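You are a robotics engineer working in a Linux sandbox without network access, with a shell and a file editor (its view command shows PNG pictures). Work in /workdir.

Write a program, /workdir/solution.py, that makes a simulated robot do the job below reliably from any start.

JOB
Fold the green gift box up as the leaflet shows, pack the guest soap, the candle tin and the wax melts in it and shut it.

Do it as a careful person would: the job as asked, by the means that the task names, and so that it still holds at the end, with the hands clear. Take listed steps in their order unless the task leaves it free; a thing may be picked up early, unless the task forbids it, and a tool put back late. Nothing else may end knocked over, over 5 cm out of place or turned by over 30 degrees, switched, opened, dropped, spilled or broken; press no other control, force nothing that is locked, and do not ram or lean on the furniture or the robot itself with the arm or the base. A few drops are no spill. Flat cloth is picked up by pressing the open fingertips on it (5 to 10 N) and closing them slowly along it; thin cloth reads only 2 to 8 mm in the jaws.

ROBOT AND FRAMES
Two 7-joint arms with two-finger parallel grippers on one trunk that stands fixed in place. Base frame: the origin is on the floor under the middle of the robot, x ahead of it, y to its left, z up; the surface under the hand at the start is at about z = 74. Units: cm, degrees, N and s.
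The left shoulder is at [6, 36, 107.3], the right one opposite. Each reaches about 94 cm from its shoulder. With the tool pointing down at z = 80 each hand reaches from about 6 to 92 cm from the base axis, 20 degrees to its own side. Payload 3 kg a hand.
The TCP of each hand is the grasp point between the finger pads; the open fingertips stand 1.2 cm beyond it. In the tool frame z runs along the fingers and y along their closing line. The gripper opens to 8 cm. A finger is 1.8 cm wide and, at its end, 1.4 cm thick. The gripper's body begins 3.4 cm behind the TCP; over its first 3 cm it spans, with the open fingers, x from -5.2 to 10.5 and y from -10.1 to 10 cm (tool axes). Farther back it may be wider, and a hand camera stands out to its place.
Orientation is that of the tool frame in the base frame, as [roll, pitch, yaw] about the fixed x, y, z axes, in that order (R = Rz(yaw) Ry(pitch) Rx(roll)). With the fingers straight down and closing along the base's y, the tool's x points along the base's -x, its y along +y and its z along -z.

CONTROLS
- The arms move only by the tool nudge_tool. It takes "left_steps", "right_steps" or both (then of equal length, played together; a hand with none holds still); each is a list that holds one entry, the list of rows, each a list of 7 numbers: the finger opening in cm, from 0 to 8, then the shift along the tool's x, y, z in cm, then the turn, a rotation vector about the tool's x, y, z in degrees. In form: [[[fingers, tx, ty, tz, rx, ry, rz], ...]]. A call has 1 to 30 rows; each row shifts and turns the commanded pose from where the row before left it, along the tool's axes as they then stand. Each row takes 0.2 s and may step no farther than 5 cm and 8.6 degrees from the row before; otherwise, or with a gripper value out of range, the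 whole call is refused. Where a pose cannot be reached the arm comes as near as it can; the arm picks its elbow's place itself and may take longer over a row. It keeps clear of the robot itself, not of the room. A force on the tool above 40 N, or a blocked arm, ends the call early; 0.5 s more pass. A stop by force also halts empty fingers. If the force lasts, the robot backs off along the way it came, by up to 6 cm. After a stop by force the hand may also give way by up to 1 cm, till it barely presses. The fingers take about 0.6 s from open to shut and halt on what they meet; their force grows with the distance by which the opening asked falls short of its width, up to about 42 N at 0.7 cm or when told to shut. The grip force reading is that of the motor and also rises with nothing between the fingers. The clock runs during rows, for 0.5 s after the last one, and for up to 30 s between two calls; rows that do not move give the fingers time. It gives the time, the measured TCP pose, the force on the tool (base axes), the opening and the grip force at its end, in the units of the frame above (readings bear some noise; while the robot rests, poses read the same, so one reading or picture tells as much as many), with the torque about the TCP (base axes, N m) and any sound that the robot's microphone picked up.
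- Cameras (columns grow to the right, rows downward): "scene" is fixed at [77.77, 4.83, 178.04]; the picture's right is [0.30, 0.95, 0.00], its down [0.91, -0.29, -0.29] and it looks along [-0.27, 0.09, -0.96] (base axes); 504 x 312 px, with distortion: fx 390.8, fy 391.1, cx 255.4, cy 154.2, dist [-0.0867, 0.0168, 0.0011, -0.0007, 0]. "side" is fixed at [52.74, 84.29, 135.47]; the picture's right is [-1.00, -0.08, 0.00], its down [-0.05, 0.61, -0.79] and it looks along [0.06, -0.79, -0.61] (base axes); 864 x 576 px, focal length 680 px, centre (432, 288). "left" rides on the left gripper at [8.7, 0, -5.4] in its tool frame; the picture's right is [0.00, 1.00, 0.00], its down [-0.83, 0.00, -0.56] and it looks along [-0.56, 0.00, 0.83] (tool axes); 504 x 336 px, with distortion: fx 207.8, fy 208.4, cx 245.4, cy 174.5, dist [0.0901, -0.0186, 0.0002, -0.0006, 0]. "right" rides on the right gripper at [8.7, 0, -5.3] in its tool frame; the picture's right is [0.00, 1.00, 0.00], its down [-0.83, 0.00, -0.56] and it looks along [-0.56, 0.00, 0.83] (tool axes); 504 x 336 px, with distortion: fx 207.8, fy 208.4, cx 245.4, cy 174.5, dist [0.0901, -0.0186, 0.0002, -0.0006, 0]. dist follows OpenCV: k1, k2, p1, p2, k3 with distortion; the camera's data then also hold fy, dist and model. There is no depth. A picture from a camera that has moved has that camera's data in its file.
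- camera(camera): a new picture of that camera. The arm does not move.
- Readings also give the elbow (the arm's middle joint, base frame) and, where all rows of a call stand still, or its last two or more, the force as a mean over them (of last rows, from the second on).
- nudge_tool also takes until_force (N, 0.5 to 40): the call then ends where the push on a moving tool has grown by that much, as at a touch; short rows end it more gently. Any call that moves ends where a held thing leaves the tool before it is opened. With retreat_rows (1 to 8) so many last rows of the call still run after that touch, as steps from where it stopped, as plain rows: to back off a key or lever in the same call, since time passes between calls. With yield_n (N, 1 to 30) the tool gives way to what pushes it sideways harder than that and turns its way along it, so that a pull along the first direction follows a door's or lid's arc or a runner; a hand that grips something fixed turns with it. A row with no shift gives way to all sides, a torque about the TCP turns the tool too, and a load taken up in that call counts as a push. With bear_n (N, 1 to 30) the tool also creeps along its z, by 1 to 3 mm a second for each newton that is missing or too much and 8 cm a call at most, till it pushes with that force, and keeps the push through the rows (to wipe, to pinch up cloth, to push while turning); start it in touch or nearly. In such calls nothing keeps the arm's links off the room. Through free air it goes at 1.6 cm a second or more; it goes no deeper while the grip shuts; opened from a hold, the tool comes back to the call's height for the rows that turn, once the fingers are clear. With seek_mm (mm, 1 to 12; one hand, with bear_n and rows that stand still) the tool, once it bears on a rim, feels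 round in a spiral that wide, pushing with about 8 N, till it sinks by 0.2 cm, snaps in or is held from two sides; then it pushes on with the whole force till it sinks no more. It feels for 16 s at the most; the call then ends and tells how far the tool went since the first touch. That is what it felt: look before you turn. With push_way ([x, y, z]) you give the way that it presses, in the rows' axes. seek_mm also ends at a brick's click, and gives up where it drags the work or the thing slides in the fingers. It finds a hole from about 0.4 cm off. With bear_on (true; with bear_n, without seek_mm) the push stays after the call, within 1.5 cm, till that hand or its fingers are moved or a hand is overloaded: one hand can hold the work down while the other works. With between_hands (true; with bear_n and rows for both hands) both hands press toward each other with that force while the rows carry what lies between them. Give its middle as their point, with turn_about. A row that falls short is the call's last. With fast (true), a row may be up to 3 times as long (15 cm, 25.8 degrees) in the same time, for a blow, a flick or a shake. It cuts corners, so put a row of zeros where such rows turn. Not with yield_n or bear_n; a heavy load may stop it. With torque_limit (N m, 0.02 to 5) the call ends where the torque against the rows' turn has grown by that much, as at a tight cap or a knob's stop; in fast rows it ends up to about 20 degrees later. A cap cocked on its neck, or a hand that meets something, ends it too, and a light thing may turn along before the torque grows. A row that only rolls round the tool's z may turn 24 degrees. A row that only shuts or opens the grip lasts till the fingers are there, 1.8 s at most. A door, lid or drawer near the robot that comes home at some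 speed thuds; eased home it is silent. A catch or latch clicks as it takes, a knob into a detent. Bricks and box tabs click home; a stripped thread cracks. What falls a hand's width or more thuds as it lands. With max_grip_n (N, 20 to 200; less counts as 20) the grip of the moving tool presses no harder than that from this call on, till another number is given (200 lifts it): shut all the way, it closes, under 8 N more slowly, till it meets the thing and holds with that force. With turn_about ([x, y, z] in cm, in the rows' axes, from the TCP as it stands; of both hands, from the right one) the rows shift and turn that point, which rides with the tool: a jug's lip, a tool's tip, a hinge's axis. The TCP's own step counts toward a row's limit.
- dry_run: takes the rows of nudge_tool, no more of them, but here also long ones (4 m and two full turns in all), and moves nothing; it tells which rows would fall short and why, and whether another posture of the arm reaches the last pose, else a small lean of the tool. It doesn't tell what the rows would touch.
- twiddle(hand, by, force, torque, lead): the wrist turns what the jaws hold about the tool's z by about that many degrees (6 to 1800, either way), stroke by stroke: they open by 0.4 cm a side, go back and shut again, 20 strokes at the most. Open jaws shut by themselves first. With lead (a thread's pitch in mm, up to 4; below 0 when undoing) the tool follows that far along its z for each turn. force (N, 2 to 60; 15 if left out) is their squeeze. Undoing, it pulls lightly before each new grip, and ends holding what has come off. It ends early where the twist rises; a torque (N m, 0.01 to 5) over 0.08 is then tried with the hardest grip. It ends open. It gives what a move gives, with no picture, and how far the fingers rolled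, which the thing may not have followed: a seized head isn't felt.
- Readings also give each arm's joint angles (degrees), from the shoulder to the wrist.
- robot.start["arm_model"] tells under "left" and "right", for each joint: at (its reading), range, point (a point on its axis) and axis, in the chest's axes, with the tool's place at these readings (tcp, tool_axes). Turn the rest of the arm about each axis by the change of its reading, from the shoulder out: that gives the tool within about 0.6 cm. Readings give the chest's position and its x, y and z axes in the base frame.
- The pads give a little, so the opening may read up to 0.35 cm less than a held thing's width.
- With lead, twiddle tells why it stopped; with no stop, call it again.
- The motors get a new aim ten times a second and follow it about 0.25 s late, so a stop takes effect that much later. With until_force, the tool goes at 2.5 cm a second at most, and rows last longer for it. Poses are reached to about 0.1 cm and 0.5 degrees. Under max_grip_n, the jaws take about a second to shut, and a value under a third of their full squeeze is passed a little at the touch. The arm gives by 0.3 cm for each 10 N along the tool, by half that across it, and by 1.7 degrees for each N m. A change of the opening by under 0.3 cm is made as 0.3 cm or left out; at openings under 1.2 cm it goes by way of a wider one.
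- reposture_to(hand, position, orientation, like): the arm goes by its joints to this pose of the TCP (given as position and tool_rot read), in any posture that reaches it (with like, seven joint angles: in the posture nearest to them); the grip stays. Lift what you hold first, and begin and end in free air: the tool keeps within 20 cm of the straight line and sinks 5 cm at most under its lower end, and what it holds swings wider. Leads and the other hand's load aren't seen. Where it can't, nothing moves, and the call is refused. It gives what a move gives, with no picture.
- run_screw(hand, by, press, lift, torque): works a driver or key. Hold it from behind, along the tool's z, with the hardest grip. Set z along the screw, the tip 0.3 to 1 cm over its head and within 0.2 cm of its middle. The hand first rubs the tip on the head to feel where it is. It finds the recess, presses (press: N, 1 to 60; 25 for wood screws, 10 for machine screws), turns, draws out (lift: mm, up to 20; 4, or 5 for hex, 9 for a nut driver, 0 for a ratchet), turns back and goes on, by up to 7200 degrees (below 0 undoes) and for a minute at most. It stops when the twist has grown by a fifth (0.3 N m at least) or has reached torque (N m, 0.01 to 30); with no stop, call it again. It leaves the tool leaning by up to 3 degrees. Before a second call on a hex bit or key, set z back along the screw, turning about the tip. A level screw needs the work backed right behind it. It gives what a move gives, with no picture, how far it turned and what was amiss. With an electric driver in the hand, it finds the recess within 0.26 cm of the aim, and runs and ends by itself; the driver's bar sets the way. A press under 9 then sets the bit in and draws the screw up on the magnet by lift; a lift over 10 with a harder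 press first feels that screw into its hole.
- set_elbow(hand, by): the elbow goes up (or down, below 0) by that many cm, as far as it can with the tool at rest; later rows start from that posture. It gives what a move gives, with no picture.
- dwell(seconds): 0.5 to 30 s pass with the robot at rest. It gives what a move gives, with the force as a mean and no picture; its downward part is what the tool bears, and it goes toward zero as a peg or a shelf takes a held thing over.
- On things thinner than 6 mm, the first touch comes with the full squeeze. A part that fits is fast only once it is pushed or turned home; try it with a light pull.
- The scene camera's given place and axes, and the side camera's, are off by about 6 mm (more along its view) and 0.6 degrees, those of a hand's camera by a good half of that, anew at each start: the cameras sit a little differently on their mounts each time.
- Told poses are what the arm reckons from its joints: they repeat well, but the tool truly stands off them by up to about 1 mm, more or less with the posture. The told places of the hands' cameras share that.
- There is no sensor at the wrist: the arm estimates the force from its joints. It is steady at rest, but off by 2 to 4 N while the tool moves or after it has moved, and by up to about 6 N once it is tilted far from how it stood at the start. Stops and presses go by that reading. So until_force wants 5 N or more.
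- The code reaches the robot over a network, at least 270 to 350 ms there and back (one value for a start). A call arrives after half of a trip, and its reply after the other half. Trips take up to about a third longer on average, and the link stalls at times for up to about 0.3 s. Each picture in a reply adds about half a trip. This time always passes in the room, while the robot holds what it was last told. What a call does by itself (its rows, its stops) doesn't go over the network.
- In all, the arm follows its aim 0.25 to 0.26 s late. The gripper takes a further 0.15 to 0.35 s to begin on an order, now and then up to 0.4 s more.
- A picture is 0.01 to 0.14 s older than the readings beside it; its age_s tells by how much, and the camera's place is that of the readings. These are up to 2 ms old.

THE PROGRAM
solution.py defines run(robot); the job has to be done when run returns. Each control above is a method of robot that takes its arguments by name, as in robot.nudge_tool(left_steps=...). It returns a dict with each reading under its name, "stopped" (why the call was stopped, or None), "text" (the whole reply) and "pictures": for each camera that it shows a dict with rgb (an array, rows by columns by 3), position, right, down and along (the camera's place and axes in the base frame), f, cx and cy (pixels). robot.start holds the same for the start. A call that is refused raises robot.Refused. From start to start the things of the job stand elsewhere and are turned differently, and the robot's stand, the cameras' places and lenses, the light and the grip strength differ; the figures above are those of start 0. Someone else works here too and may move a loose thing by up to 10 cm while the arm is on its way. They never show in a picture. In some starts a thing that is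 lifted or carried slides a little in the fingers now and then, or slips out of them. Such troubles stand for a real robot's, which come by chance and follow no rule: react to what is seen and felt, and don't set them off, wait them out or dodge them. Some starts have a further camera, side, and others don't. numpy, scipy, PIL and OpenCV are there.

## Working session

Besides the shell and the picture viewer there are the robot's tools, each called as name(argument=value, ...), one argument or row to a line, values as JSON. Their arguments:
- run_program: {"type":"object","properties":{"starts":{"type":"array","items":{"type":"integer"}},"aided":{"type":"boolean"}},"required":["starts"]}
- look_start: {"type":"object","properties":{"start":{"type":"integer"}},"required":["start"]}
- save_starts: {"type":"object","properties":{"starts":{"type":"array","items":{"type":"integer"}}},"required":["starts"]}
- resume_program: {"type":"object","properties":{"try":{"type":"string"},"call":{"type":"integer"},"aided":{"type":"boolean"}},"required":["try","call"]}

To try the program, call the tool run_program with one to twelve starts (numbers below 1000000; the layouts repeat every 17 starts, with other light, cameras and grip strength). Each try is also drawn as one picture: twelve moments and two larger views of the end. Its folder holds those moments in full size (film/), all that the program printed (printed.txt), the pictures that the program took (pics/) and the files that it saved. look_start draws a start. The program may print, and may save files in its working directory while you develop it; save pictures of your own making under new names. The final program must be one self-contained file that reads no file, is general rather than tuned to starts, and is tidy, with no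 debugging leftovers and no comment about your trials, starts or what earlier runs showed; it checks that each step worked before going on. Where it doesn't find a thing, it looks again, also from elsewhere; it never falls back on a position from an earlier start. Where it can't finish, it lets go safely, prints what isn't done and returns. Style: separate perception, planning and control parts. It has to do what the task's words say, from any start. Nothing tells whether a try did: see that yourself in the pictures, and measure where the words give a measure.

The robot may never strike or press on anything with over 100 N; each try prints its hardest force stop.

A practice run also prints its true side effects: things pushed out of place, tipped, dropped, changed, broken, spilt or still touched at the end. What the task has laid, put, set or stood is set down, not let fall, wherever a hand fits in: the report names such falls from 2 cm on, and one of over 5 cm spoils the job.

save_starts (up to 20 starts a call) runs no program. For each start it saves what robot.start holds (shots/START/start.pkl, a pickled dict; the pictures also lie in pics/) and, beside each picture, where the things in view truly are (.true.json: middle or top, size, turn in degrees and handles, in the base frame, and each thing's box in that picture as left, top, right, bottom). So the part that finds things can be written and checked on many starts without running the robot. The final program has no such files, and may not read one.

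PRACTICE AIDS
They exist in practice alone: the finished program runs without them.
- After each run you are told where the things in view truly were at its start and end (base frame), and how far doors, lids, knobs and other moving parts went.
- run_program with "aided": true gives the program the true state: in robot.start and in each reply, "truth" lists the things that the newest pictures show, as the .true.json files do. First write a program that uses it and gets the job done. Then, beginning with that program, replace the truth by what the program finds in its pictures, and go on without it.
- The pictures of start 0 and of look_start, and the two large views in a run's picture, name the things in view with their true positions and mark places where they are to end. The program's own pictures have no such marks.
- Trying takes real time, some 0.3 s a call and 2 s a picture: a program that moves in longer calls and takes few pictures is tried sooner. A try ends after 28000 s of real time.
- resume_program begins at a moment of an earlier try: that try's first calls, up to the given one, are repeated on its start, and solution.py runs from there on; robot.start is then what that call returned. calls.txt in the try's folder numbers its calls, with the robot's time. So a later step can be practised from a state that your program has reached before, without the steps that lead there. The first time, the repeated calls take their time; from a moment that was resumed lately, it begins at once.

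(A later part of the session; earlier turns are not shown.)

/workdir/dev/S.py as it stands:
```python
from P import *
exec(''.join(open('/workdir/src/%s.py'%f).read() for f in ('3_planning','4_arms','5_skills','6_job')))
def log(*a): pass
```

```bash
cd /workdir && cat src/6_job.py src/dev_log.py
```

```text
# ---------------------------------------------------------------------------------------------
# The job: looking
# ---------------------------------------------------------------------------------------------

def looking(tilt):
    """Fingers tilted toward the robot, so that the camera looks more nearly straight down."""
    return tool_axes([-sin(tilt), 0, -cos(tilt)], -U)


class Eyes:
    """Brings the cameras to where they see well and keeps the scene up to date."""

    def __init__(self, arms, scene):
        self.arms, self.scene = arms, scene
        self.mounts, self.calibrated = {hand: np.zeros(6) for hand in HANDS}, False

    def take(self, *cameras):
        return [Picture(camera, self.arms.picture(camera), self.mounts.get(camera, np.zeros(6))) for camera in cameras]

    def survey(self, first_pictures):
        """Find the blank, the table's edge and the leaflet's stand."""
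        scene, cameras = self.scene, ('scene', *HANDS)
        pictures = [Picture(camera, first_pictures[camera]) for camera in cameras]
        for view in [None, (45, 20), (60, 34), (40, 34)]:
            if view:
                self.arms.stand({hand: [Frame(view[0], side * view[1], 0).pose((0, 0, 36), lengthwise(), OPEN)]
                                 for hand, side in HANDS.items()})
                pictures = self.take(*cameras)
            box = fit_box(find_box(Box(60, 5, 0), pictures, 28, range(-180, 180, 6), 2), pictures, (2, 1, 0.6))
            if np.mean(agreement(box, pictures, 1)) > 0.3:
                scene.box = box
                scene.table_edge = scene.table_edge or find_table_edge(pictures, box)
                scene.leaflet = scene.leaflet or find_leaflet(pictures, box)
                if scene.table_edge and scene.leaflet:
                    return
        raise Unfinished('the box, the leaflet or the edge of the table cannot be seen')

    def calibrate(self):
        """Measure how the hands' cameras sit, from two views of the flat blank by each."""
        pictures = self.look()
        frame = self.facing(self.scene.box)
        self.arms.move({hand: [frame.pose((2 * side, 11 + 19 * side, 20), crosswise(hand), OPEN)]
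                        for hand, side in HANDS.items()})
        pictures, mounts = pictures + self.take(*HANDS), dict(self.mounts)
        box = fit_box(self.scene.box, pictures, (2, 1, 0.5, 0.3), mounts)
        log('calibrated %.2f' % np.mean(agreement(box, pictures)), mounts)  #D
        if np.mean(agreement(box, pictures)) < 0.8:
            raise Setback('the two views of the blank disagree')
        self.mounts, self.calibrated, self.scene.box = mounts, True, box

    @staticmethod
    def facing(box):
        """The box's frame, as far as the hands can turn with it."""
        return Frame(*box.origin[:2], np.clip(wrapped(box.yaw), -30, 30))

    def look(self, expected=None):
        """Stand back and see how the box and the items round it lie, given how the box should be."""
        scene = self.scene
        guesses = [expected, scene.box] if expected else [scene.box]
        hinges = [hinge for hinge in PANELS if hinge in guesses[0].angles and guesses[0][hinge] != scene.box[hinge]]
        u, z, axes = (5, 23, looking(20)) if guesses[0].angles else (-2, 20, looking(10))
        left = (u, 22, 29) if guesses[0]['lid'] > 60 else (u, 37, 27) if guesses[0]['back wall'] > 10 else (u, 22, z)
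        for shift in [(0, 0), (4, 2), (-4, -2)]:
            frame = self.facing(guesses[0]).offset(*shift)
            stand_back(self.arms, frame, {'left': frame.pose(left, axes, OPEN),
                                          'right': frame.pose((u, -12, z), axes, OPEN)})
            pictures = self.take(*HANDS)
            box = follow_box(guesses, pictures, hinges)
            seen(box, pictures)  #D
            if np.mean(agreement(box, pictures, 0.4 if self.calibrated else 1)) > 0.65:
                scene.move_box(box)
                self.note_items(pictures[1], [name for name in ITEMS if box['lid'] < 20 or not scene.inside(name)])
                return pictures
            found = find_box(box, pictures + self.take('scene'), 24, range(-60, 61, 6), 2)
            guesses = [guess.at(*found.origin[:2], found.yaw) for guess in guesses]
            hinges = [hinge for hinge in PANELS if guesses[0].angles.get(hinge, 0) >= LOW]
        raise Unfinished('the box cannot be made out')

    def note_items(self, picture, names):
        """Take note of where a picture shows these items; forget one that it should show and doesn't."""
        items = self.scene.items
        sightings = find_items(picture, self.scene.table_edge, self.scene.box, items)
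        for name in names:
            if name in sightings:
                items[name] = sightings[name]
            elif name in items and in_view(picture, name, items[name]):
                del items[name]
        seen_items(self.scene, sightings)  #D

    def glance(self, *names):
        """Look with the right hand, from where it is, at these items and at those outside the box."""
        self.note_items(*self.take('right'), [name for name in ITEMS if name in names or not self.scene.inside(name)])

    def search_items(self):
        """Look over the right hand's side of the table until every item has been seen."""
        scene, near = self.scene, self.scene.table_edge + 17
        for x, y, axes in [(near, -22, looking(10)), (66, -26, looking(0)), (near, -36, looking(10)), (58, -12, looking(0))]:
            if len(scene.items) < len(ITEMS):
                cross_over(self.arms, Frame(x, y, 0).pose((0, 0, 0), axes, OPEN))
                self.glance()


# ---------------------------------------------------------------------------------------------
# The job: its steps
# ---------------------------------------------------------------------------------------------

Fold = namedtuple('Fold', 'what hinges rests slack action')  # rests: the angles that the hinges spring back to

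FOLDS = [
    Fold('break the creases of the wings', both('wing'), (18, 18), 1,
         lambda arms, box, again: scoop(arms, wings(arms, box), 24 + 2 * again)),
    Fold('stand the wings up', both('wing'), (90, 90), 5,
         lambda arms, box, again: bend_pair(arms, wings(arms, box), 164 + 2 * again, 85)),
    Fold('break the creases of the sides', both('side'), (18, 18), 1,
         lambda arms, box, again: scoop(arms, sides(arms, box), 24 + 2 * again)),
    Fold('stand the sides up', both('side'), (78, 78), 10,
         lambda arms, box, again: bend_pair(arms, sides(arms, box), 148 + 2 * again, 68)),
    Fold('turn the back ears in', both('back ear'), (88, 88), 16,
         lambda arms, box, again: fold_ears(arms, box, 'left', 'back ear', 72)),
    Fold('turn the front ears in', both('front ear'), (88, 88), 16,
         lambda arms, box, again: fold_ears(arms, box, 'right', 'front ear', 72)),
    Fold('break the creases of the flap and the inner wall', ['flap', 'inner wall'], (19, 9), 1,
         lambda arms, box, again: scoop(arms, ends(arms, box), 24 + 2 * again)),
    Fold('crease the front wall', ['front wall'], (39,), 19,
         lambda arms, box, again: raise_front(arms, box))]


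class Job:
    """Does the steps in turn, and repeats each until the cameras show that it has worked."""

    def __init__(self, robot):
        self.robot, self.arms, self.scene = robot, Arms(robot), Scene()
        self.eyes = Eyes(self.arms, self.scene)
        self.shoulder = self.arms.linkage['right'].points[0]

    def do(self):
        self.prepare()
        self.fold()
        self.pack()
        self.shut()

    def not_done(self):
        scene = self.scene
        steps = [('fold the box', scene.box and scene.box.locked and scene.box['back wall'] >= 20),
                 *(('pack the ' + name, scene.packed(name)) for name in ITEMS),
                 ('shut the box', scene.box and self.is_shut())]
        return [step for step, done in steps if not done]

    def attempt(self, action):
        """Tells whether an action ran to its end; if it didn't, the hands have let go."""
        try:
            action()
            return True
        except (Setback, self.robot.Refused) as setback:
            print('Setback: %s' % setback)
            log('SETBACK ' + str(setback)[:100])  #D
            let_go(self.arms)
            return False

    def repeat(self, what, done, action, expected=lambda: None, tries=3):
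        """Act and look, until the step is done; expected gives the box as the action should leave it."""
        for again in range(tries):
            if done():
                return
            stage(self, what, again)  #D
            self.attempt(lambda: action(again))
            if not self.attempt(lambda: self.eyes.look(expected())):
                self.eyes.look(expected())
        if not done():
            raise Unfinished('could not ' + what)

    def prepare(self):
        """Find everything, and slide the blank to where both hands can work on it."""
        scene, eyes = self.scene, self.eyes
        eyes.survey(self.robot.start['pictures'])
        self.repeat('measure how the cameras sit', lambda: eyes.calibrated, lambda _: eyes.calibrate())
        place = work_place(scene)

        def slide(_):
            self.clear(lambda: lane(scene.box, place))
            drag(self.arms, scene.box, place)

        self.repeat('bring the blank within reach',
                    lambda: scene.box.angles or place.distance(scene.box) < 2 and abs(wrapped(scene.box.yaw - place.yaw)) < 4,
                    slide, lambda: scene.box.at(*place.origin[:2], place.yaw), tries=5)

    def make(self, fold):
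        """Make a fold. One that stays too low for the cameras counts as made once the hands have felt it."""
        scene, rests = self.scene, dict(zip(fold.hinges, fold.rests))
        shows = max(fold.rests) >= LOW

        def action(again):
            self.clear(lambda: lane(scene.box, scene.box))
            fold.action(self.arms, scene.box, again)
            if not shows:
                scene.box = scene.box.folded(rests)

        self.repeat(fold.what, lambda: all(scene.box[hinge] >= rests[hinge] - fold.slack for hinge in rests), action,
                    lambda: scene.box.folded(rests) if shows else None)

    def fold(self):
        arms, scene = self.arms, self.scene
        for fold in FOLDS:
            self.make(fold)
        self.repeat('lock the front wall', lambda: scene.box.locked, lambda _: lock_front(arms, scene.box),
                    lambda: scene.box.with_tabs_in() if arms.clicks >= 2 else
                    scene.box.folded(dict.fromkeys(['front wall', 'inner wall', *both('side')], 88)))
        self.repeat('crease the back wall', lambda: scene.box['back wall'] >= 20, lambda _: crease_back(arms, scene.box),
                    lambda: scene.box.folded({'back wall': 33, 'flap': 61}))

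    def pack(self):
        self.repeat('pack the box', lambda: all(map(self.scene.packed, ITEMS)), lambda _: self.pack_next(), tries=12)

    def shut(self):
        scene = self.scene
        self.repeat('shut the lid', self.is_shut,
                    lambda _: (press_lid if self.is_shut(within=17) else shut_lid)(self.arms, scene.box),
                    lambda: scene.box.folded({'back wall': 88, 'lid': 92, 'flap': 88}), tries=4)

    def is_shut(self, within=5):
        box = self.scene.box
        return box['back wall'] + box['lid'] >= 180 - within and box['flap'] > 55

    def clear(self, ground):
        """Move aside the items that lie on some ground, which is given as a function."""
        scene = self.scene

        def park_all(_):
            self.eyes.search_items()
            for name in sorted(in_the_way(scene, ground()), key=self.room, reverse=True):
                if name in scene.items:
                    self.park(name, ground())

        self.repeat('find the items and clear them out of the way',
                    lambda: len(scene.items) == len(ITEMS) and not in_the_way(scene, ground()), park_all, tries=5)

    def room(self, name):
        return plan_grasp(self.scene, name, self.shoulder)[1]

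    def park(self, name, keep_clear):
        self.move_item(name, lambda grasp: plan_parking(self.scene, grasp, keep_clear))

    def pack_next(self):
        """Put the next item in the box, or first move it or its neighbour to where it can be taken."""
        scene = self.scene
        self.eyes.search_items()
        name = min((name for name in ITEMS if not scene.packed(name)), key=lambda name: name not in scene.items)
        if name not in scene.items:
            raise Setback('the %s is nowhere to be seen' % name)
        frame, keep_clear = scene.items[name], [Block(scene.box, 12, 16, 9)]
        beside = [other for other, at in scene.items.items()
                  if other != name and at.distance(frame) < 10 and not scene.inside(other)]
        if lean_to_reach(frame, self.shoulder):
            self.park(name, keep_clear)
        elif beside and self.room(name) < 0.4:
            self.park(max(beside + [name], key=self.room), keep_clear)
        else:
            self.move_item(name, lambda grasp: plan_packing(scene, grasp))

    def move_item(self, name, plan_target):
        arms, scene = self.arms, self.scene
        grasp = self.close_in(name)
        target = plan_target(grasp)
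        if target is None:
            raise Setback('there is no room for the %s' % name)
        route = plan_route(scene, grasp, target)
        floor, new_floor = (scene.box.floor_under(hold.spot) for hold in (grasp, target))
        pick(arms, grasp, floor)
        del scene.items[name]
        try:
            carry(arms, name, route)
            put(arms, target, new_floor)
        except Setback:
            if holds(arms, name):
                carry(arms, name, [arms.aim['right']._replace(p=np.r_[arms.aim['right'].p[:2], route[-1].p[2]])] + route[::-1])
                put(arms, grasp, floor)
            raise
        scene.items[name] = target.spot

    def close_in(self, name):
        """Come down over an item, looking at it on the way; returns the grasp for it."""
        scene = self.scene
        grasp, _ = plan_grasp(scene, name, self.shoulder)
        for last, z in zip((0, 16, 8, 8, 8), (16, 8, 8, 8, 8)):
            hover(self.arms, grasp, z)
            self.eyes.glance(name)
            if name not in scene.items:
                raise Setback('the %s is no longer there' % name)
            before, (grasp, _) = grasp, plan_grasp(scene, name, self.shoulder, grasp.spot.yaw)
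            if z == last and grasp.spot.distance(before.spot) < 1 and abs(grasp.spot.yaw - before.spot.yaw) < 16:
                hover(self.arms, grasp, z)
                return grasp
        raise Setback('the %s does not keep still' % name)


def run(robot):
    job = Job(robot)
    try:
        job.do()
        print('The box is folded, packed and shut.')
    except (Unfinished, Setback, robot.Refused) as trouble:
        print('Stopped: %s. Not done: %s.' % (trouble, ', '.join(job.not_done())))
        log('STOPPED %s' % trouble)  #D
        let_go(job.arms)


import builtins, pickle, time, traceback
np.set_printoptions(precision=2, suppress=True, linewidth=200)
_f=open('log.txt','w'); _q=open('q.txt','w'); TRUTH={}; DEV={'n':0,'arms':None,'job':None,'pics':[]}
NAMES={'right side':'far side','left side':'near side','lid flap':'flap','right lid wing':'far wing','left lid wing':'near wing','right front ear':'far front ear','left front ear':'near front ear','right back ear':'far back ear','left back ear':'near back ear'}
def _ab(k): return ''.join(w[0] for w in k.split()).upper().replace('FW','Fw' if k=='far wing' else 'FW').replace('NW','Nw')
def _note(r):
    t=r.get('truth')
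    if t:
        for x in (t['things'] if isinstance(t,dict) else t):
            k=x['name'].replace('green gift box ',''); TRUTH[NAMES.get(k,k)]=dict(x,n=DEV['n'])
def true_box():
    b=TRUTH['green gift box']; return Box(b['centre'][0],b['centre'][1],b['yaw'],{k:v['now'] for k,v in TRUTH.items() if 'now' in v and abs(v['now'])>2})
def say(*a): builtins.print(*a,file=_f,flush=True)
def _ang(d): return ' '.join('%s=%.0f'%(_ab(k),v) for k,v in sorted(d.items()) if abs(v)>0.4)
def log(tag,*more):
    a=DEV['arms']
    if 'green gift box' in TRUTH:
        B=true_box(); b=TRUTH['green gift box']
        tail=_ang({k:v['now'] for k,v in TRUTH.items() if 'now' in v and v['n']==DEV['n']})+f" {b['centre'][:2]} {b['yaw']} {b['tilt']}"
    else: B=DEV['job'].scene.box or Frame(0,0,0); tail=''
    say(tag,*more,*[f"{h[0]}{B.local(a.where(h))} F{np.round(B.R.T@a.force(h))} g{a.width(h):.1f}" for h in HANDS],tail,'#%d'%DEV['n'])
def seen(box,pics):
    t=''
    if 'green gift box' in TRUTH:
        T=true_box(); t='err %s %.1f '%((box.origin-T.origin)[:2],box.yaw-T.yaw)+_ang({k:box[k]-v['now'] for k,v in TRUTH.items() if 'now' in v and v['n']>=DEV['n']-2 and abs(box[k]-v['now'])>4})
    say('SEEN %.2f'%np.mean(agreement(box,pics)),box.origin[:2],'%.1f'%box.yaw,'LOCKED'*box.locked,_ang(box.angles),t,'#%d'%DEV['n'])
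def seen_items(scene,sightings):
    o=[]
    for n,f in scene.items.items():
        t=TRUTH.get(n); e='' if not t else ' e%.1f/%.0f'%(np.hypot(*(f.origin-t['centre'])[:2]),0 if ITEMS[n].round else wrapped(f.yaw-t['yaw'],180))
        o.append('%s%s%s %.0f%s'%(n[0],'*'*(n in sightings),scene.box.local(f.origin)[:2] if scene.inside(n) else f.origin[:2],f.yaw,e))
    say('ITEMS',*o,'#%d'%DEV['n'])
def stage(job,what,again):
    say('==',what,again,'#%d'%DEV['n'],'t=%.0f'%job.arms.readings['clock'])
    pickle.dump(dict(mounts=job.eyes.mounts,box=_box(job.scene.box),edge=job.scene.table_edge,leaflet=_fr(job.scene.leaflet),items={n:_fr(f) for n,f in job.scene.items.items()},clicks=job.arms.clicks,grips={h:p.grip for h,p in job.arms.aim.items()}),open('state%d.pkl'%DEV['n'],'wb'))
def _fr(f): return (*map(float,f.origin[:2]),f.yaw)
def _box(b): return (*_fr(b),{k:float(v) for k,v in b.angles.items()},b.locked)
class Spy:
    def __init__(s,robot):
        s._r=robot; s.start=dict(robot.start); s.Refused=robot.Refused; s.elbow=0
        if 'arm_model' not in s.start: s.start.update(MODEL)
        _note(s.start)
    def __getattr__(s,name):
        def call(**k):
            r=getattr(s._r,name)(**k); DEV['n']+=1; old={n:TRUTH[n]['centre'] for n in (*ITEMS,'green gift box') if n in TRUTH}; _note(r)
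            for n,c in old.items():
                d=np.array(TRUTH[n]['centre'])-c
                if np.linalg.norm(d)>2 and min(np.linalg.norm(DEV['arms'].where(h)-c) for h in HANDS)>9: say('MOVED',n,d,'#%d'%DEV['n'])
            if r.get('stopped') and 'as was asked' not in r['stopped']: say('STOP',r['stopped'][:200],'#%d'%DEV['n'])
            if r.get('heard'): say('HEARD',r['heard'],'#%d'%DEV['n'])
            e=r.get('right_elbow')
            if e: _q.write('%d %s %s %s\n'%(DEV['n'],name,*['%s e%s p%s'%(np.round(r[h+'_joint angles']).astype(int).tolist(),np.round(r[h+'_elbow']).astype(int).tolist(),np.round(r[h+'_position']).astype(int).tolist()) for h in HANDS])); _q.flush()
            if e and e[1]<-40 and e[1]<s.elbow-2: say('ELBOW',e,'#%d'%DEV['n'])
            if e: s.elbow=e[1]
            if name=='camera': pickle.dump(dict(camera=k['camera'],data=r['pictures'][k['camera']],truth={k:dict(v) for k,v in TRUTH.items()}),open('pic%d.pkl'%DEV['n'],'wb'))
            return r
        return call
_nud=Arms._nudge
def _n(s,paths,options):
    st=_nud(s,paths,options)
    for h in paths:
        if np.linalg.norm(s.pose(h).p-s.aim[h].p)>0.8 and np.linalg.norm(s.force(h))<8: say('OFF',h,s.pose(h).p-s.aim[h].p,np.array(s.joints(h)).round(),'#%d'%DEV['n'])
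    if st and 'out of reach' in st: say('SHORT',st[:200],'#%d'%DEV['n'])
    return st
Arms._nudge=_n
_job=Job.__init__
def _j(s,robot):
    _job(s,robot); DEV['job']=s; DEV['arms']=s.arms
    STATE=STATES[min(STATES,key=lambda t:abs(t-robot.start['clock']))] if STATES and robot.start['clock']>1 else None
    if STATE:
        c=s.scene; c.box=Box(*STATE['box']); c.table_edge=STATE['edge']; c.leaflet=Frame(*STATE['leaflet']); c.items={n:Frame(*f) for n,f in STATE['items'].items()}
        s.eyes.mounts={h:np.array(m) for h,m in STATE['mounts'].items()}; s.eyes.calibrated=STATE['cal']; s.arms.clicks=STATE['clicks']; s.eyes.survey=lambda *a:None
        for h,g in STATE['grips'].items(): s.arms.aim[h]=s.arms.aim[h]._replace(grip=g)
Job.__init__=_j
_run=run
def run(robot):
    t=time.time()
    try: _run(Spy(robot))
    except Exception: say(traceback.format_exc()); raise
    log('END t=%.0f real=%.0f'%(DEV['arms'].readings['clock'],time.time()-t))
MODEL={'arm_model': {'left': {'at': [26.3, 17.86, 4.78, 101.19, -1.69, 60.98, 31.65], 'range': [[-164.0, 164.0], [-99.0, 99.0], [-164.0, 164.0], [6.0, 174.0], [-164.0, 164.0], [-33.0, 179.0], [-209.0, 119.0]], 'point': [[6.0, 36.0, 0.0], [6.0, 36.0, 0.0], [14.69, 31.71, 30.08], [21.4, 27.62, 27.56], [53.52, 8.1, 16.16], [53.52, 8.1, 16.16], [61.02, 3.48, 5.47]], 'axis': [[0.0, 0.0, -1.0], [0.443, 0.8965, 0.0], [-0.2749, 0.1359, -0.9518], [0.5126, 0.8583, -0.0256], [-0.7446, 0.4591, 0.4846], [0.5249, 0.8511, 0.0002], [-0.0007, 0.0002, 1.0]], 'slides': [False, False, False, False, False, False, False], 'tcp': [61.02, 3.48, -4.53], 'tool_axes': [[-1.0, 0.0003, -0.0007], [0.0003, 1.0, -0.0002], [0.0007, -0.0002, -1.0]]}, 'right': {'at': [-18.23, -11.81, 0.48, 142.41, 0.11, 49.37, -17.89], 'range': [[-164.0, 164.0], [-99.0, 99.0], [-164.0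, 164.0], [6.0, 174.0], [-164.0, 164.0], [-33.0, 179.0], [-209.0, 119.0]], 'point': [[6.0, -36.0, 0.0], [6.0, -36.0, 0.0], [-0.15, -33.98, 30.93], [7.55, -36.44, 32.62], [40.42, -47.0, 13.9], [40.42, -47.0, 13.9], [48.8, -49.7, 3.21]], 'axis': [[0.0, 0.0, 1.0], [0.3128, 0.9498, 0.0], [-0.1945, 0.064, 0.9788], [0.3051, 0.9523, -0.0017], [0.7228, -0.2327, -0.6507], [0.3062, 0.952, -0.0003], [0.0006, -0.0005, -1.0]], 'slides': [False, False, False, False, False, False, False], 'tcp': [48.81, -49.71, -6.79], 'tool_axes': [[-1.0, -0.001, -0.0006], [-0.001, 1.0, -0.0005], [0.0006, -0.0005, -1.0]]}}, 'chest axes': [[1.0, 0.0, 0.0], [0.0, 1.0, 0.0], [0.0, 0.0, 1.0]], 'chest position': [0.0, -0.0, 107.32]}
```

```bash
cd /workdir && cat src/1_perception.py
```

```text
# ---------------------------------------------------------------------------------------------
# Perception: pictures
# ---------------------------------------------------------------------------------------------

class Picture:
    """A camera's picture, balanced so that the table is grey, with the camera's geometry."""

    def __init__(self, camera, data, mount=np.zeros(6)):
        self.camera, self.data = camera, data
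        self.remount(mount)
        rgb = cv2.GaussianBlur(np.asarray(data['rgb'], np.float32), (0, 0), 0.8)
        if camera in HANDS:
            rgb = rgb[:int(0.72 * len(rgb))]  # the fingers fill the rest
        light = rgb.sum(axis=2)
        rgb *= 180 / np.median(rgb[light >= np.percentile(light, 70)], axis=0)
        r, g, b = cv2.split(np.log(rgb + 8))
        self.red, self.yellow = r - g, g - b
        self.warmth = np.maximum(r - b, -0.04)
        self.green = np.clip((g - r - 0.05) / 0.12, 0, 1)
        self.contrast = rgb[..., 1] - 1.3 * rgb[..., 0]

    def remount(self, mount):
        """Correct the camera's given place by a shift and a turn, both in its own axes."""
        axes = np.array([self.data['right'], self.data['down'], self.data['along']], float)
        self.position = np.array(self.data['position']) + mount[:3] @ axes
        self.axes = cv2.Rodrigues(np.radians(mount[3:]))[0] @ axes

    def project(self, points):
        data = self.data
        x, y, z = np.moveaxis((points - self.position) @ self.axes.T, -1, 0)
        z = np.maximum(z, np.hypot(x, y) / 2 + 1e-6)
        x, y = x / z, y / z
        k1, k2, p1, p2, k3 = data.get('dist', np.zeros(5))
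        r2 = x * x + y * y
        gain = 1 + r2 * (k1 + r2 * (k2 + r2 * k3))
        x, y = x * gain + 2 * p1 * x * y + p2 * (r2 + 2 * x * x), y * gain + p1 * (r2 + 2 * y * y) + 2 * p2 * x * y
        return np.stack([data['cx'] + data['f'] * x, data['cy'] + data.get('fy', data['f']) * y], axis=-1) - 0.5

    def read(self, layer, points):
        """A layer's values at a table of points; nan where they are out of view."""
        pixels = self.project(points).astype(np.float32)
        return cv2.remap(layer, pixels, None, cv2.INTER_LINEAR, borderValue=math.nan)


def level_grid(xs, ys, z):
    return np.stack(np.broadcast_arrays(xs[:, None], ys[None, :], z), axis=-1)


def search(template, pictures, around, span, turns, step):
    """The frame near another at which a template of green and plain points fits the pictures best."""
    shifts = level_grid(*[np.arange(-span, span + step / 2, step)] * 2, 0.0).reshape(-1, 1, 3)
    best = (-math.inf, around)
    for by in turns:
        frame, score = Frame(*around.origin[:2], around.yaw + by), 0
        for picture in pictures:
            green, plain = template(frame, picture)
            score += (np.nansum(picture.read(picture.green, green + shifts), axis=1)
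                      - np.nansum(picture.read(picture.green, plain + shifts), axis=1))
        top = np.argmax(score)
        if score[top] > best[0]:
            best = (score[top], Frame(*(frame.origin + shifts[top, 0])[:2], frame.yaw))
    return best


# ---------------------------------------------------------------------------------------------
# Perception: the box
# ---------------------------------------------------------------------------------------------

class Outline:
    """Points along the rims of the box's panels, and which of them a camera sees as green edges."""

    def __init__(self, spacing):
        self.bounds, rims = [], []
        for index, panel in enumerate(PANELS.values()):
            sides = np.roll(panel.corners, -1, axis=0) - panel.corners
            normals = unit(np.cross(sides, UP))
            normals *= np.sign(normals[0] @ (panel.corners[0] - panel.corners.mean(axis=0)))
            self.bounds.append((normals, np.sum(normals * panel.corners, axis=1)))
            for corner, side, normal in zip(panel.corners, sides, normals):
                count = round(np.linalg.norm(side) / spacing)
                rims += [(index, corner + side * (k + 0.5) / count, normal) for k in range(count)]
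        self.panel, self.point, self.normal = map(np.array, zip(*rims))
        beyond = self.point + 0.1 * self.normal
        self.cut = ~np.any([np.all(beyond @ normals.T < limits, axis=1) for normals, limits in self.bounds], axis=0)

    def depth(self, placements, eye, points):
        """How far before each point the line of sight meets the box; -inf where it misses."""
        nearest = np.full(len(points), -np.inf)
        for (R, t), (normals, limits) in zip(placements, self.bounds):
            start, sight = (eye - t) @ R, (points - eye) @ R
            part = (math.copysign(CARD / 2, start[2]) - start[2]) / (sight[:, 2] + 1e-9)
            hit = (part > 0) & np.all((start + part[:, None] * sight) @ normals.T < limits + 0.05, axis=1)
            nearest[hit] = np.maximum(nearest, (1 - part) * np.linalg.norm(sight, axis=1))[hit]
        return nearest

    @staticmethod
    def placed(placements, panel, points):
        R, t = map(np.array, zip(*placements))
        return np.einsum('nij,nj->ni', R[panel], points) + t[panel]

    def edges(self, box, picture):
        """Edges in sight: their panels, places on the blank, places in the room and ways out."""
        placements, eye = box.placements(), picture.position
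        R = np.array([R for R, _ in placements])[self.panel]
        face, normal = R[:, :, 2], np.einsum('nij,nj->ni', R, self.normal)
        sight = unit(self.placed(placements, self.panel, self.point) - eye)
        facing = -np.sum(face * sight, axis=1)
        flat = self.point + np.outer(np.sign(facing), CARD / 2 * UP)
        points = self.placed(placements, self.panel, flat)
        out = unit(np.cross(np.cross(face, normal), sight))
        out *= np.sign(np.sum(out * normal, axis=1))[:, None]
        inside, outside = np.split(self.depth(placements, eye, np.r_[points - 0.2 * out, points + 0.5 * out]), 2)
        bare = self.cut & (np.sum(normal * sight, axis=1) < -0.5) & (outside < 0)
        seen = (inside > -np.inf) & (inside < 1) & (abs(facing) > 0.1) & (bare | (outside == -np.inf))
        return self.panel[seen], flat[seen], points[seen], out[seen]


FINE, COARSE = Outline(0.7), Outline(2.0)
LOW = 25  # from above, a panel that stands less steeply than this looks flat


def edge_offsets(picture, points, out, reach):
    """How far from each point the green ends: nan out of view, inf where it doesn't within reach."""
    step = 0.08
    along = step * np.arange(-round(reach / step) - 3, round(reach / step) + 4)
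    line = points[:, None] + along[:, None] * out[:, None]
    contrast, green = picture.read(picture.contrast, line), picture.read(picture.green, line)
    drop = (contrast[:, :-2] - contrast[:, 2:])[:, 2:-2] * (green[:, :-6] > 0.5)
    drop *= 1 - 0.4 * (along[3:-3] / reach) ** 2
    peak = np.argmax(np.nan_to_num(drop), axis=1)
    near = abs(np.arange(drop.shape[1]) - peak[:, None]) <= 2
    weights = near * np.maximum(drop - 0.5 * drop.max(axis=1, keepdims=True), 1e-6)
    offsets = weights @ along[3:-3] / weights.sum(axis=1)
    found = (drop.max(axis=1) > 7) & (peak > 0) & (peak < drop.shape[1] - 1)
    return np.where(np.isnan(contrast).any(axis=1), np.nan, np.where(found, offsets, np.inf))


def agreement(box, pictures, reach=0.4):
    """For each edge point in view, from 1 where the picture bears it out to 0 where it doesn't."""
    offsets = np.concatenate([edge_offsets(p, *FINE.edges(box, p)[2:], reach) for p in pictures])
    return 1 / (1 + (offsets[~np.isnan(offsets)] / reach) ** 2)


def support(box, pictures):
    return np.sum(agreement(box, pictures) - 0.35)


def find_box(box, pictures, span, turns, step):
    """The box, folded as it is, wherever it best fits the pictures."""

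    def template(frame, picture):
        _, _, points, out = COARSE.edges(box.at(*frame.origin[:2], frame.yaw), picture)
        return points - step * out, points + step * out

    _, frame = search(template, pictures, box, span, turns, step)
    return box.at(*frame.origin[:2], frame.yaw)


def scan_hinge(box, pictures, hinge, likely):
    """The box with one hinge at the angle that the pictures bear out best; in doubt, near a likely one."""
    return max((box.folded({hinge: angle}) for angle in range(0, 105, 4)),
               key=lambda option: support(option, pictures) - 0.1 * abs(option[hinge] - likely))


def fit_box(box, pictures, reaches, mounts=None):
    """Fit the box's place and hinges to the green edges; given mounts, fit the cameras' too."""
    hinges, cameras = [hinge for hinge, angle in box.angles.items() if angle >= LOW], list(mounts or ())
    guess = np.concatenate([box.origin[:2], [box.yaw], [box[hinge] for hinge in hinges], *(mounts[c] for c in cameras)])
    doubt = np.concatenate([[9, 9, 30], np.full(len(hinges), 4), np.full(6 * len(cameras), 0.15)])

    def unpack(values):
        for camera, mount in zip(cameras, values[3 + len(hinges):].reshape(-1, 6)):
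            mounts[camera] = mount
            for picture in pictures:
                if picture.camera == camera:
                    picture.remount(mount)
        return box.at(*values[:3]).folded(dict(zip(hinges, values[3:])))

    def misses(values):
        placements = unpack(values).placements()
        return np.concatenate([(values - guess) / doubt] + [
            np.sum((picture.project(FINE.placed(placements, panel, flat)) - target) * across, axis=1)
            for picture, panel, flat, target, across in matches])

    values = guess
    for reach in reaches:
        box, matches = unpack(values), []
        for picture in pictures:
            panel, flat, points, out = FINE.edges(box, picture)
            offsets = edge_offsets(picture, points, out, reach)
            found = np.isfinite(offsets)
            panel, flat, points, out = panel[found], flat[found], points[found], out[found]
            target = picture.project(points + offsets[found, None] * out)
            across = unit(picture.project(points + 0.1 * out) - picture.project(points))
            matches.append((picture, panel, flat, target, across))
        values = least_squares(misses, values, loss='soft_l1', f_scale=2 * reach, x_scale=doubt, max_nfev=6).x
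    return unpack(values)


def follow_box(guesses, pictures, hinges):
    """The box that the pictures show, given guesses at it and the hinges that may have moved."""
    options = []
    for guess in guesses:
        box = fit_box(find_box(guess, pictures, 12, range(-20, 21, 5), 1.5), pictures, (1.5, 0.8))
        for hinge in hinges:
            box = scan_hinge(box, pictures, hinge, guess[hinge])
        options.append(fit_box(box, pictures, (0.6, 0.3)))
        if np.mean(agreement(options[-1], pictures)) > 0.88:
            break
    return max(options, key=lambda option: support(option, pictures))


# ---------------------------------------------------------------------------------------------
# Perception: the table, the leaflet and the items
# ---------------------------------------------------------------------------------------------

def find_table_edge(pictures, box):
    """The x of the table's near edge, where the yellower floor begins; None if it doesn't show."""
    xs = np.arange(box.origin[0] - 40, box.origin[0], 0.5)
    grid, steps = level_grid(xs, np.arange(-40.0, 50), TABLE), 0
    for picture in pictures:
        yellow = np.where(picture.read(picture.green, grid) > 0, np.nan, picture.read(picture.yellow, grid))
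        steps += np.nansum(np.clip(yellow[:-3] - yellow[3:] - 0.02, 0, 0.06) * (yellow[3:] < 0.06), axis=1)
    return xs[np.argmax(steps)] + 0.75 if steps.max() > 0.8 else None


def find_leaflet(pictures, box):
    """The middle of the leaflet's lower edge, u pointing behind it; None if it doesn't show."""
    drawings = [(v, up, 1.3) for v in (-15, -5, 5, 15) for up in (14.3, 23)] + [(v, 5, 2.4) for v in (-10, 10)]
    patch = [(across, up) for across in (-1, 0, 1) for up in (-1, 0, 1)]
    green = [(v + a * size, up + b * size) for v, up, size in drawings for a, b in patch]
    plain = [(v + 5 * a, up + 4.4 * b) for v, up, _ in drawings for a, b in patch if a or b]
    sheet = np.array([V, U * sin(LEAFLET_LEAN) + UP * cos(LEAFLET_LEAN)])

    def template(frame, _):
        return frame.point(green @ sheet), frame.point(plain @ sheet)

    _, frame = search(template, pictures, Frame(box.origin[0] + 30, box.origin[1] + 10, 0), 27, range(-40, 41, 5), 1.5)
    score, frame = search(template, pictures, frame, 2, range(-5, 6), 0.5)
    return frame if score > 25 else None


Sighting = namedtuple('Sighting', 'score name frame')


def warm_spots(picture, table_edge):
    """The places on the table that are warmer in colour than the ground round them."""
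    grid = level_grid(*(middle + np.arange(-45, 45, 0.5) for middle in picture.position[:2]), TABLE + 1.5)
    warmth = picture.read(picture.warmth, grid)
    usable = ~np.isnan(warmth) & (grid[..., 0] > table_edge + 1)
    warmth = np.where(usable, np.minimum(warmth, 0.3), 0)
    near, round_about = (cv2.GaussianBlur(warmth, (0, 0), blur) / (cv2.GaussianBlur(usable * 1.0, (0, 0), blur) + 1e-6)
                         for blur in (3.5, 8))
    rise = (near - round_about) * ndimage.binary_erosion(usable, iterations=2)
    peaks = (rise == ndimage.maximum_filter(rise, 9)) & (rise > 0.015)
    return [Frame(x, y, 0) for x, y, _ in grid[peaks][np.argsort(-rise[peaks])[:10]]]


def find_items(picture, table_edge, box, known):
    """Where a hand's picture shows each item; it takes less to confirm a known place than to find a new one."""
    spots = warm_spots(picture, table_edge) + list(known.values())
    if box.locked:
        spots += [box.offset(u, v) for u in (-4, 0, 4) for v in (-4, 0, 4)]

    def sighting(name, spot):
        score, frame = fit_item(picture, name, spot, box.floor_under(spot))
        away = frame.distance(known[name]) if name in known else 5
        if away < 1.5:
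            return Sighting(score + 0.2, name, frame if score > 0.66 else known[name])
        return Sighting(score - 0.15 * (away > 13), name, frame)

    sightings = [max((sighting(name, spot) for name in ITEMS), key=lambda s: s.score) for spot in spots]
    return {name: frame for score, name, frame in sorted(sightings, key=lambda s: s.score) if score > 0.66}


def fit_item(picture, name, frame, floor):
    """How well, and where near a frame, an item's outline follows a step from its warm colour to the ground's."""
    kind = ITEMS[name]
    for span, step, turns in ((2.4, 0.4, range(0, 180, 10)), (0.4, 0.1, range(-6, 7, 2))):
        shifts = level_grid(*[np.arange(-span, span + step / 2, step)] * 2, floor).reshape(-1, 1, 3)
        options = []
        for by in [0] if kind.round else turns:
            turned = frame.offset(0, 0, by)
            rim, out = turned.point(rim_of(kind)), turned.way(rim_normals(kind))
            rim[:, 2] += kind.height * (np.sum((picture.position - rim) * out, axis=1) < 0)
            inside, outside = (picture.read(picture.warmth, rim + way * (0.15 + step / 2) * out + shifts) for way in (-1, 1))
            clear = ~(outside > 0.45)  # of the other items
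            steps = np.nan_to_num(inside - outside) * clear
            scores = np.tanh(steps / kind.contrast).sum(axis=1) / np.maximum(clear.sum(axis=1), 0.75 * len(rim))
            merits = scores + np.minimum(steps, 0.3).mean(axis=1)
            best = np.argmax(merits)
            options.append((merits[best], scores[best], by, shifts[best, 0]))
        _, score, by, shift = max(options, key=lambda option: option[0])
        frame = Frame(*(frame.origin + shift)[:2], frame.yaw + by)
    top = frame.point([part * rim_of(kind) + (floor + kind.height) * UP for part in (0.3, 0.5, 0.7)])
    red = np.mean(np.nan_to_num(picture.read(picture.red, top)))
    return score * ((red > 0.25) == kind.red), frame


def in_view(picture, name, frame):
    return not np.isnan(picture.read(picture.red, frame.point([rim_of(ITEMS[name], 1.5) + UP]))).any()
```

```bash
cd /workdir && cat src/3_planning.py; ls runs | tail -30; cat dev/ed.py
```

```text
# ---------------------------------------------------------------------------------------------
# Planning
# ---------------------------------------------------------------------------------------------

Block = namedtuple('Block', 'frame half_u half_v height')

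# Heights of the fingertips above the table.
GRASP_HEIGHT, OVER_ITEMS, OVER_WALLS, OVER_ALL = 0.9, 4.2, 7.6, 29.0

# Each item's u, v and turn in the box, which is filled from the back.
PACKING = {'guest soap': (2.3, 3.2, 90), 'candle tin': (-3.7, 2.5, 0), 'wax melts': (0, -3.8, 90)}


class Scene:
    """What is known of the table and the things on it."""

    def __init__(self):
        self.table_edge = self.leaflet = self.box = None
        self.items = {}

    def inside(self, name):
        return name in self.items and self.box.surrounds(self.items[name])

    def packed(self, name):
        """Whether an item lies in the box and clear of where the wings and the flap will go."""
        return self.inside(name) and abs(self.box.local(self.items[name].point(rim_of(ITEMS[name])))).max() < GOAL + 0.7

    def move_box(self, box):
        for name in filter(self.inside, ITEMS):
            u, v, _ = self.box.local(self.items[name].origin)
            self.items[name] = box.offset(u, v, self.items[name].yaw - self.box.yaw)
        self.box = box

    def leaflet_stand(self):
        return Block(self.leaflet.offset(LEAFLET_DEPTH / 2, 0), LEAFLET_DEPTH / 2, LEAFLET_WIDTH / 2, LEAFLET_HEIGHT)

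    def obstacles(self, but):
        """Everything that the right hand must miss when it handles an item."""
        box, wall, blocks = self.box, WALL + CARD, [self.leaflet_stand()]
        for name, frame in self.items.items():
            if name != but:
                kind = ITEMS[name]
                turns, half = ((0, 30, 60), 0.4) if kind.round else ((0,), 0.5)
                blocks += [Block(frame.offset(0, 0, by), half * kind.length, half * kind.width, kind.height + CARD)
                           for by in turns]
        if box.angles:
            blocks += [Block(box.offset(side * SIDE_HINGE, 0), CARD / 2, END_HINGE, wall) for side in (-1, 1)]
            blocks += [Block(box.offset(0, side * EAR_HINGE), SIDE_HINGE, 0.45, wall) for side in (-1, 1)]
            blocks.append(Block(box.offset(0, 22), SIDE_HINGE, 7, 16))
            if not box.locked:
                blocks.append(Block(box.offset(0, -12), SIDE_HINGE, 4, 8))
        return blocks


def gap(points, blocks):
    """How near the points, taken along their last axis but one, come to any of the blocks."""
    gaps = []
    for frame, half_u, half_v, height in blocks:
        beyond = abs(frame.local(points)) - [half_u, half_v, height]
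        gaps.append(np.linalg.norm(np.maximum(beyond, 0), axis=-1) + np.minimum(beyond.max(axis=-1), 0))
    return np.min(gaps, axis=(0, -1))


class Grasp(namedtuple('Grasp', 'name spot axes opening')):
    """A hold on an item from above: the jaws close across the spot's u."""

    def at(self, point, yaw=None):
        return self._replace(spot=Frame(*point[:2], self.spot.yaw if yaw is None else yaw))

    def pose(self, z, grip=0.0):
        return self.spot.pose((0, 0, z), self.axes, grip)

    def item_points(self, z=GRASP_HEIGHT):
        return self.spot.point(rim_of(ITEMS[self.name]) + (z - GRASP_HEIGHT) * UP)

    def finger_points(self, z=GRASP_HEIGHT):
        pad = self.opening / 2
        return self._placed([(x, side * y, TIP) for side in (-1, 1) for x in (-HALF_FINGER, 0, HALF_FINGER)
                             for y in (pad, pad + FINGER + 0.1)], z)

    def body_points(self, z=GRASP_HEIGHT):
        """Points a little outside the gripper's body and its camera."""
        return self._placed([(x, y, -5) for x in (-4, 4) for y in (-11.5, -6, 6, 11.5)] + [(12, 0, -6), (-6.5, 0, -6)], z)

    def hand_points(self, z=GRASP_HEIGHT):
        return np.r_[self.finger_points(z), self.body_points(z)]

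    def _placed(self, points, z):
        pose = self.pose(z)
        return pose.p + np.array(points) @ pose.R.T


def work_place(scene):
    """Where the blank leaves room for the hands before the leaflet and lies well on the table."""
    hands = np.array([(np.interp(v, [-7, -3, 3, 7, 18, 24], [24, 22, 22, 24, 24, 21]), v, 0) for v in range(-20, 37, 2)])
    for x in np.arange(max(scene.table_edge + 16, 49), scene.table_edge + 11, -0.5):
        place = Frame(x, np.interp(x, [44, 51], [2.5, 6]), -2)
        if gap(place.point(hands), [scene.leaflet_stand()]) > 0:
            break
    return place


def lane(box, place):
    """The ground that the blank sweeps on its way to the work place, and the fingers there."""
    blocks = [Block(place.offset(0, 7), 16, 30, 9)]
    for part in np.linspace(0, 1, 8):
        x, y, _ = box.origin + part * (place.origin - box.origin)
        blocks.append(Block(Frame(x, y, box.yaw + part * wrapped(place.yaw - box.yaw)).offset(0, 7.4), 13.2, 26.8, 9))
    return blocks


def in_the_way(scene, blocks):
    return [name for name, frame in scene.items.items() if gap(frame.point(rim_of(ITEMS[name])), blocks) < 1.5]


def lean_to_reach(frame, shoulder):
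    """How far the fingers have to point outward to reach a place."""
    return np.interp(np.linalg.norm((frame.origin - shoulder)[:2]), [76, 82, 86, 90], [0, 14, 25, 38])


def plan_grasp(scene, name, shoulder, like=90):
    """The grasp with most room round the hand, near a wrist angle, and the room that it has."""
    kind, frame, blocks = ITEMS[name], scene.items[name], scene.obstacles(name)
    lean, outward = lean_to_reach(frame, shoulder), unit((frame.origin - shoulder) * [1, 1, 0])
    options = []
    for yaw in np.arange(-180, 360, 15) if kind.round else frame.yaw + np.arange(-360, 361, 180):
        spot = Frame(*frame.origin[:2], yaw)
        way = outward @ spot.R
        for spare in (1.4, 0.9, 0.5) if WRIST_RANGE[0] <= yaw <= WRIST_RANGE[1] else ():
            grasp = Grasp(name, spot, turn(np.cross(way, UP), lean) @ lengthwise(), kind.width + 2 * spare)
            room, body = min(gap(grasp.hand_points(), blocks), spare), grasp.body_points()
            low = max(0, TABLE + 4 - body[:, 2].min()) + 4 * abs(way[1]) * sin(lean)
            wide = max(0, abs(body[:, 1]).max() - abs(shoulder[1]) - 12)
            options.append((room - 0.3 * low - 0.1 * wide - 0.002 * abs(yaw - like), room, grasp))
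    _, room, grasp = max(options, key=lambda option: option[0])
    return grasp, room


def free_ground(scene, step):
    return level_grid(np.arange(scene.table_edge + 7, 73, step), np.arange(-38, -19, step), TABLE).reshape(-1, 1, 3)


def plan_parking(scene, grasp, keep_clear):
    """The same grasp over the nearest free spot on the right hand's side of the table."""
    spots, blocks = free_ground(scene, 1.0), scene.obstacles(grasp.name)
    shifts = spots - grasp.spot.origin
    item = grasp.item_points() + shifts
    room = np.minimum(gap(item, blocks) - 2, gap(grasp.hand_points() + shifts, blocks))
    passing = np.min([gap(item - part * shifts, blocks) for part in np.arange(0.1, 1, 0.1)], axis=0)
    merit = (8 * np.minimum(room, 2.5) + 30 * np.minimum(gap(item, keep_clear), 3.5) + 6 * np.minimum(passing, 0.5)
             - np.linalg.norm(shifts[:, 0], axis=1))
    return grasp.at(spots[np.argmax(merit), 0])


def plan_packing(scene, grasp):
    """The grasp over the item's place in the box, or over the nearest with room; None without any."""
    box, blocks, (u, v, square) = scene.box, scene.obstacles(grasp.name), PACKING[grasp.name]
    spots = np.array([u, v, 0]) + level_grid(*[np.arange(-10, 10.1, 0.4)] * 2, CARD).reshape(-1, 1, 3)
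    options = []
    for by in (0, 90):
        yaws = box.yaw + square + by + np.arange(-360, 361, 180)
        yaw = min(yaws[(yaws >= WRIST_RANGE[0]) & (yaws <= WRIST_RANGE[1])], key=lambda yaw: abs(yaw - grasp.spot.yaw))
        centred = grasp.at(box.origin, yaw)._replace(opening=ITEMS[grasp.name].width + 0.9)
        item = centred.item_points() + box.way(spots)
        room = np.min([gap(item, blocks), gap(centred.hand_points() + box.way(spots), blocks),
                       GOAL + 0.3 - abs(box.local(item)).max(axis=(1, 2))], axis=0)
        merit = np.minimum(room, 0.3) - 0.01 * np.linalg.norm(spots[:, 0, :2] - [u, v], axis=1) - by / 3000
        best = np.argmax(merit)
        options.append((merit[best], room[best], centred.at(box.point(spots[best, 0]))))
    _, room, target = max(options, key=lambda option: option[0])
    return target if room > 0.1 else None


def plan_route(scene, grasp, target):
    """Poses that carry an item low, round the others, from one grasp to another and turn it where there is room."""
    box, blocks = scene.box, scene.obstacles(grasp.name)
    if box.surrounds(grasp.spot):
        return [grasp.pose(OVER_WALLS), target.pose(OVER_WALLS)]
    if box.surrounds(target.spot):
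        entry = target.at(box.point((box.local(target.spot.origin)[0], -15, 0)))
        return plan_route(scene, grasp, entry) + [entry.pose(OVER_WALLS), target.pose(OVER_WALLS)]

    spots = np.r_[free_ground(scene, 3.0), [[grasp.spot.origin], [target.spot.origin]]]
    turning = [grasp.at(grasp.spot.origin, yaw) for yaw in np.linspace(grasp.spot.yaw, target.spot.yaw, 8)]
    stages = [(hold, 1) for hold in turning] + [(end, k / 12) for end in (grasp, target) for k in range(1, 12)]

    def room(points):
        return np.min([gap(points(hold) + part * (spots - hold.spot.origin), blocks) for hold, part in stages], axis=0)

    beside, below = room(lambda hold: hold.hand_points(OVER_ITEMS)), room(Grasp.item_points)
    length = sum(np.linalg.norm(spots[:, 0] - end.spot.origin, axis=1) for end in (grasp, target))
    via = spots[np.argmax(80 * np.minimum(beside, 0.75) + 25 * np.minimum(below, 1) - length), 0]
    return [hold.pose(OVER_ITEMS) for hold in (grasp, grasp.at(via), target.at(via), target)]
075_start6
076_start6
077_start6
078_start6
079_start6
081_start13
081_start6
081_start8
082_start13
082_start6
082_start8
083_start13
083_start8
084_start13
084_start8
085_start8
086_start13
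086_start9
087_start6
087_start9
088_start0
088_start1
088_start13
088_start2
088_start3
088_start7
089_start1
090_start1
091_start0
092_start1
def edit(path, *pairs):
    path='/workdir/src/'+path; s=open(path).read()
    for a,b in zip(pairs[::2],pairs[1::2]):
        assert s.count(a)==1,(path,a,s.count(a))
        s=s.replace(a,b)
    open(path,'w').write(s)
def between(path,a,b,new):
    path='/workdir/src/'+path; s=open(path).read(); i=s.index(a); j=s.index(b,i) if b else len(s)
    open(path,'w').write(s[:i]+new+s[j:])
```

```bash
cd /workdir && for r in 088_start0 088_start2 088_start1 088_start3 088_start7 091_start0; do echo "### $r"; grep -nE "^== turn the (back|front) ears" runs/$r/log.txt | head -3; done; cat dev/t_ear.py; cat dev/iksim.py | head -60
```

```text
### 088_start0
78:== turn the back ears in 0 #175 t=362
### 088_start2
95:== turn the back ears in 0 #225 t=454
### 088_start1
91:== turn the back ears in 0 #219 t=430
96:== turn the front ears in 0 #241 t=485
### 088_start3
81:== turn the back ears in 0 #189 t=370
86:== turn the front ears in 0 #209 t=420
### 088_start7
69:== turn the back ears in 0 #155 t=316
74:== turn the front ears in 0 #175 t=369
### 091_start0
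1:== turn the back ears in 0 #0 t=362
7:== turn the back ears in 1 #17 t=402
from iksim import *
for run,pairs in [('088_start1',[(221,224),(225,226),(227,228),(228,229),(229,230)]),('088_start13',[(161,162)]),('088_start0',[(181,182),(183,184)])]:
    R=readq(run)
    for a,b in pairs:
        q,q2=R[a][1]['left'],R[b][1]['left']; print(run[-3:],a,q.astype(int),q2.astype(int),'pred',follow('left',q,q2).round().astype(int))
def sv(q):
    t,T,pts,ax=L['left'].chain(q); J=np.vstack([np.cross(ax,t-pts).T/40,ax.T]); return np.linalg.svd(J)[1][-1]
for x,yaw in ((45,0),(50,6),(54,4)):
    box=Box(x,4.5,yaw)
    for lean in (22,10):
        for tw in (-70,-45,-25,0,40):
            o=[]
            for u,v,z in ((-16,12.5,6),(-8,4.3,3.8),(-9.5,11,3.8),(16,12.5,6)):
                p=box.pose((u,v,z),crosswise('left',lean),6); q=L['left'].posture(p,tw); e=np.linalg.norm(L['left'].chain(q)[0]-p.p)
                o.append('%s %.2f%s'%(str(q.round().astype(int).tolist()).replace(' ',''),sv(q),'!'*int(e>.2)))
            print(x,lean,tw,*o)
from S import *
import ast
exec(open('/workdir/src/dev_log.py').read().split('\nMODEL=')[-1].join(['MODEL=','']))
L={h:Linkage(MODEL,h) for h in HANDS}
def readq(run):
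    R={}
    for l in open(f'/workdir/runs/{run}/q.txt'):
        a=re.findall(r'\[[^\]]*\]',l); R[int(l.split()[0])]=(l.split()[1],dict(left=np.array(ast.literal_eval(a[0]),float),right=np.array(ast.literal_eval(a[3]),float)))
    return R
def step(h,q,p,R,W=np.ones(7),it=3):
    for _ in range(it):
        t,T,pts,ax=L[h].chain(q); J=np.vstack([np.cross(ax,t-pts).T/100,ax.T])
        e=np.r_[(p-t)/100,Rotation.from_matrix(R@T.T).as_rotvec()]
        q=q+np.degrees(W*(J.T@np.linalg.solve((J*W)@J.T+1e-5*np.eye(6),e)))
    return q
def follow(h,q,q2,W=np.ones(7),n=10):
    t,T,_,_=L[h].chain(q); t2,T2,_,_=L[h].chain(q2); rv=Rotation.from_matrix(T2@T.T).as_rotvec()
    for k in np.arange(1,n+1)/n: q=step(h,q,t+k*(t2-t),Rotation.from_rotvec(k*rv).as_matrix()@T,W,2)
    return q
if __name__=='__main__':
    R=readq('086_start13')
    for a,b in [(121,122),(123,126),(126,127),(128,129),(129,130),(135,136),(136,137),(137,138),(138,139),(139,140),(140,141)]:
        for h in HANDS:
            q,q2=R[a][1][h],R[b][1][h]; print(a,h[0],q.astype(int),q2.astype(int),'pred',follow(h,q,q2).round().astype(int))
```

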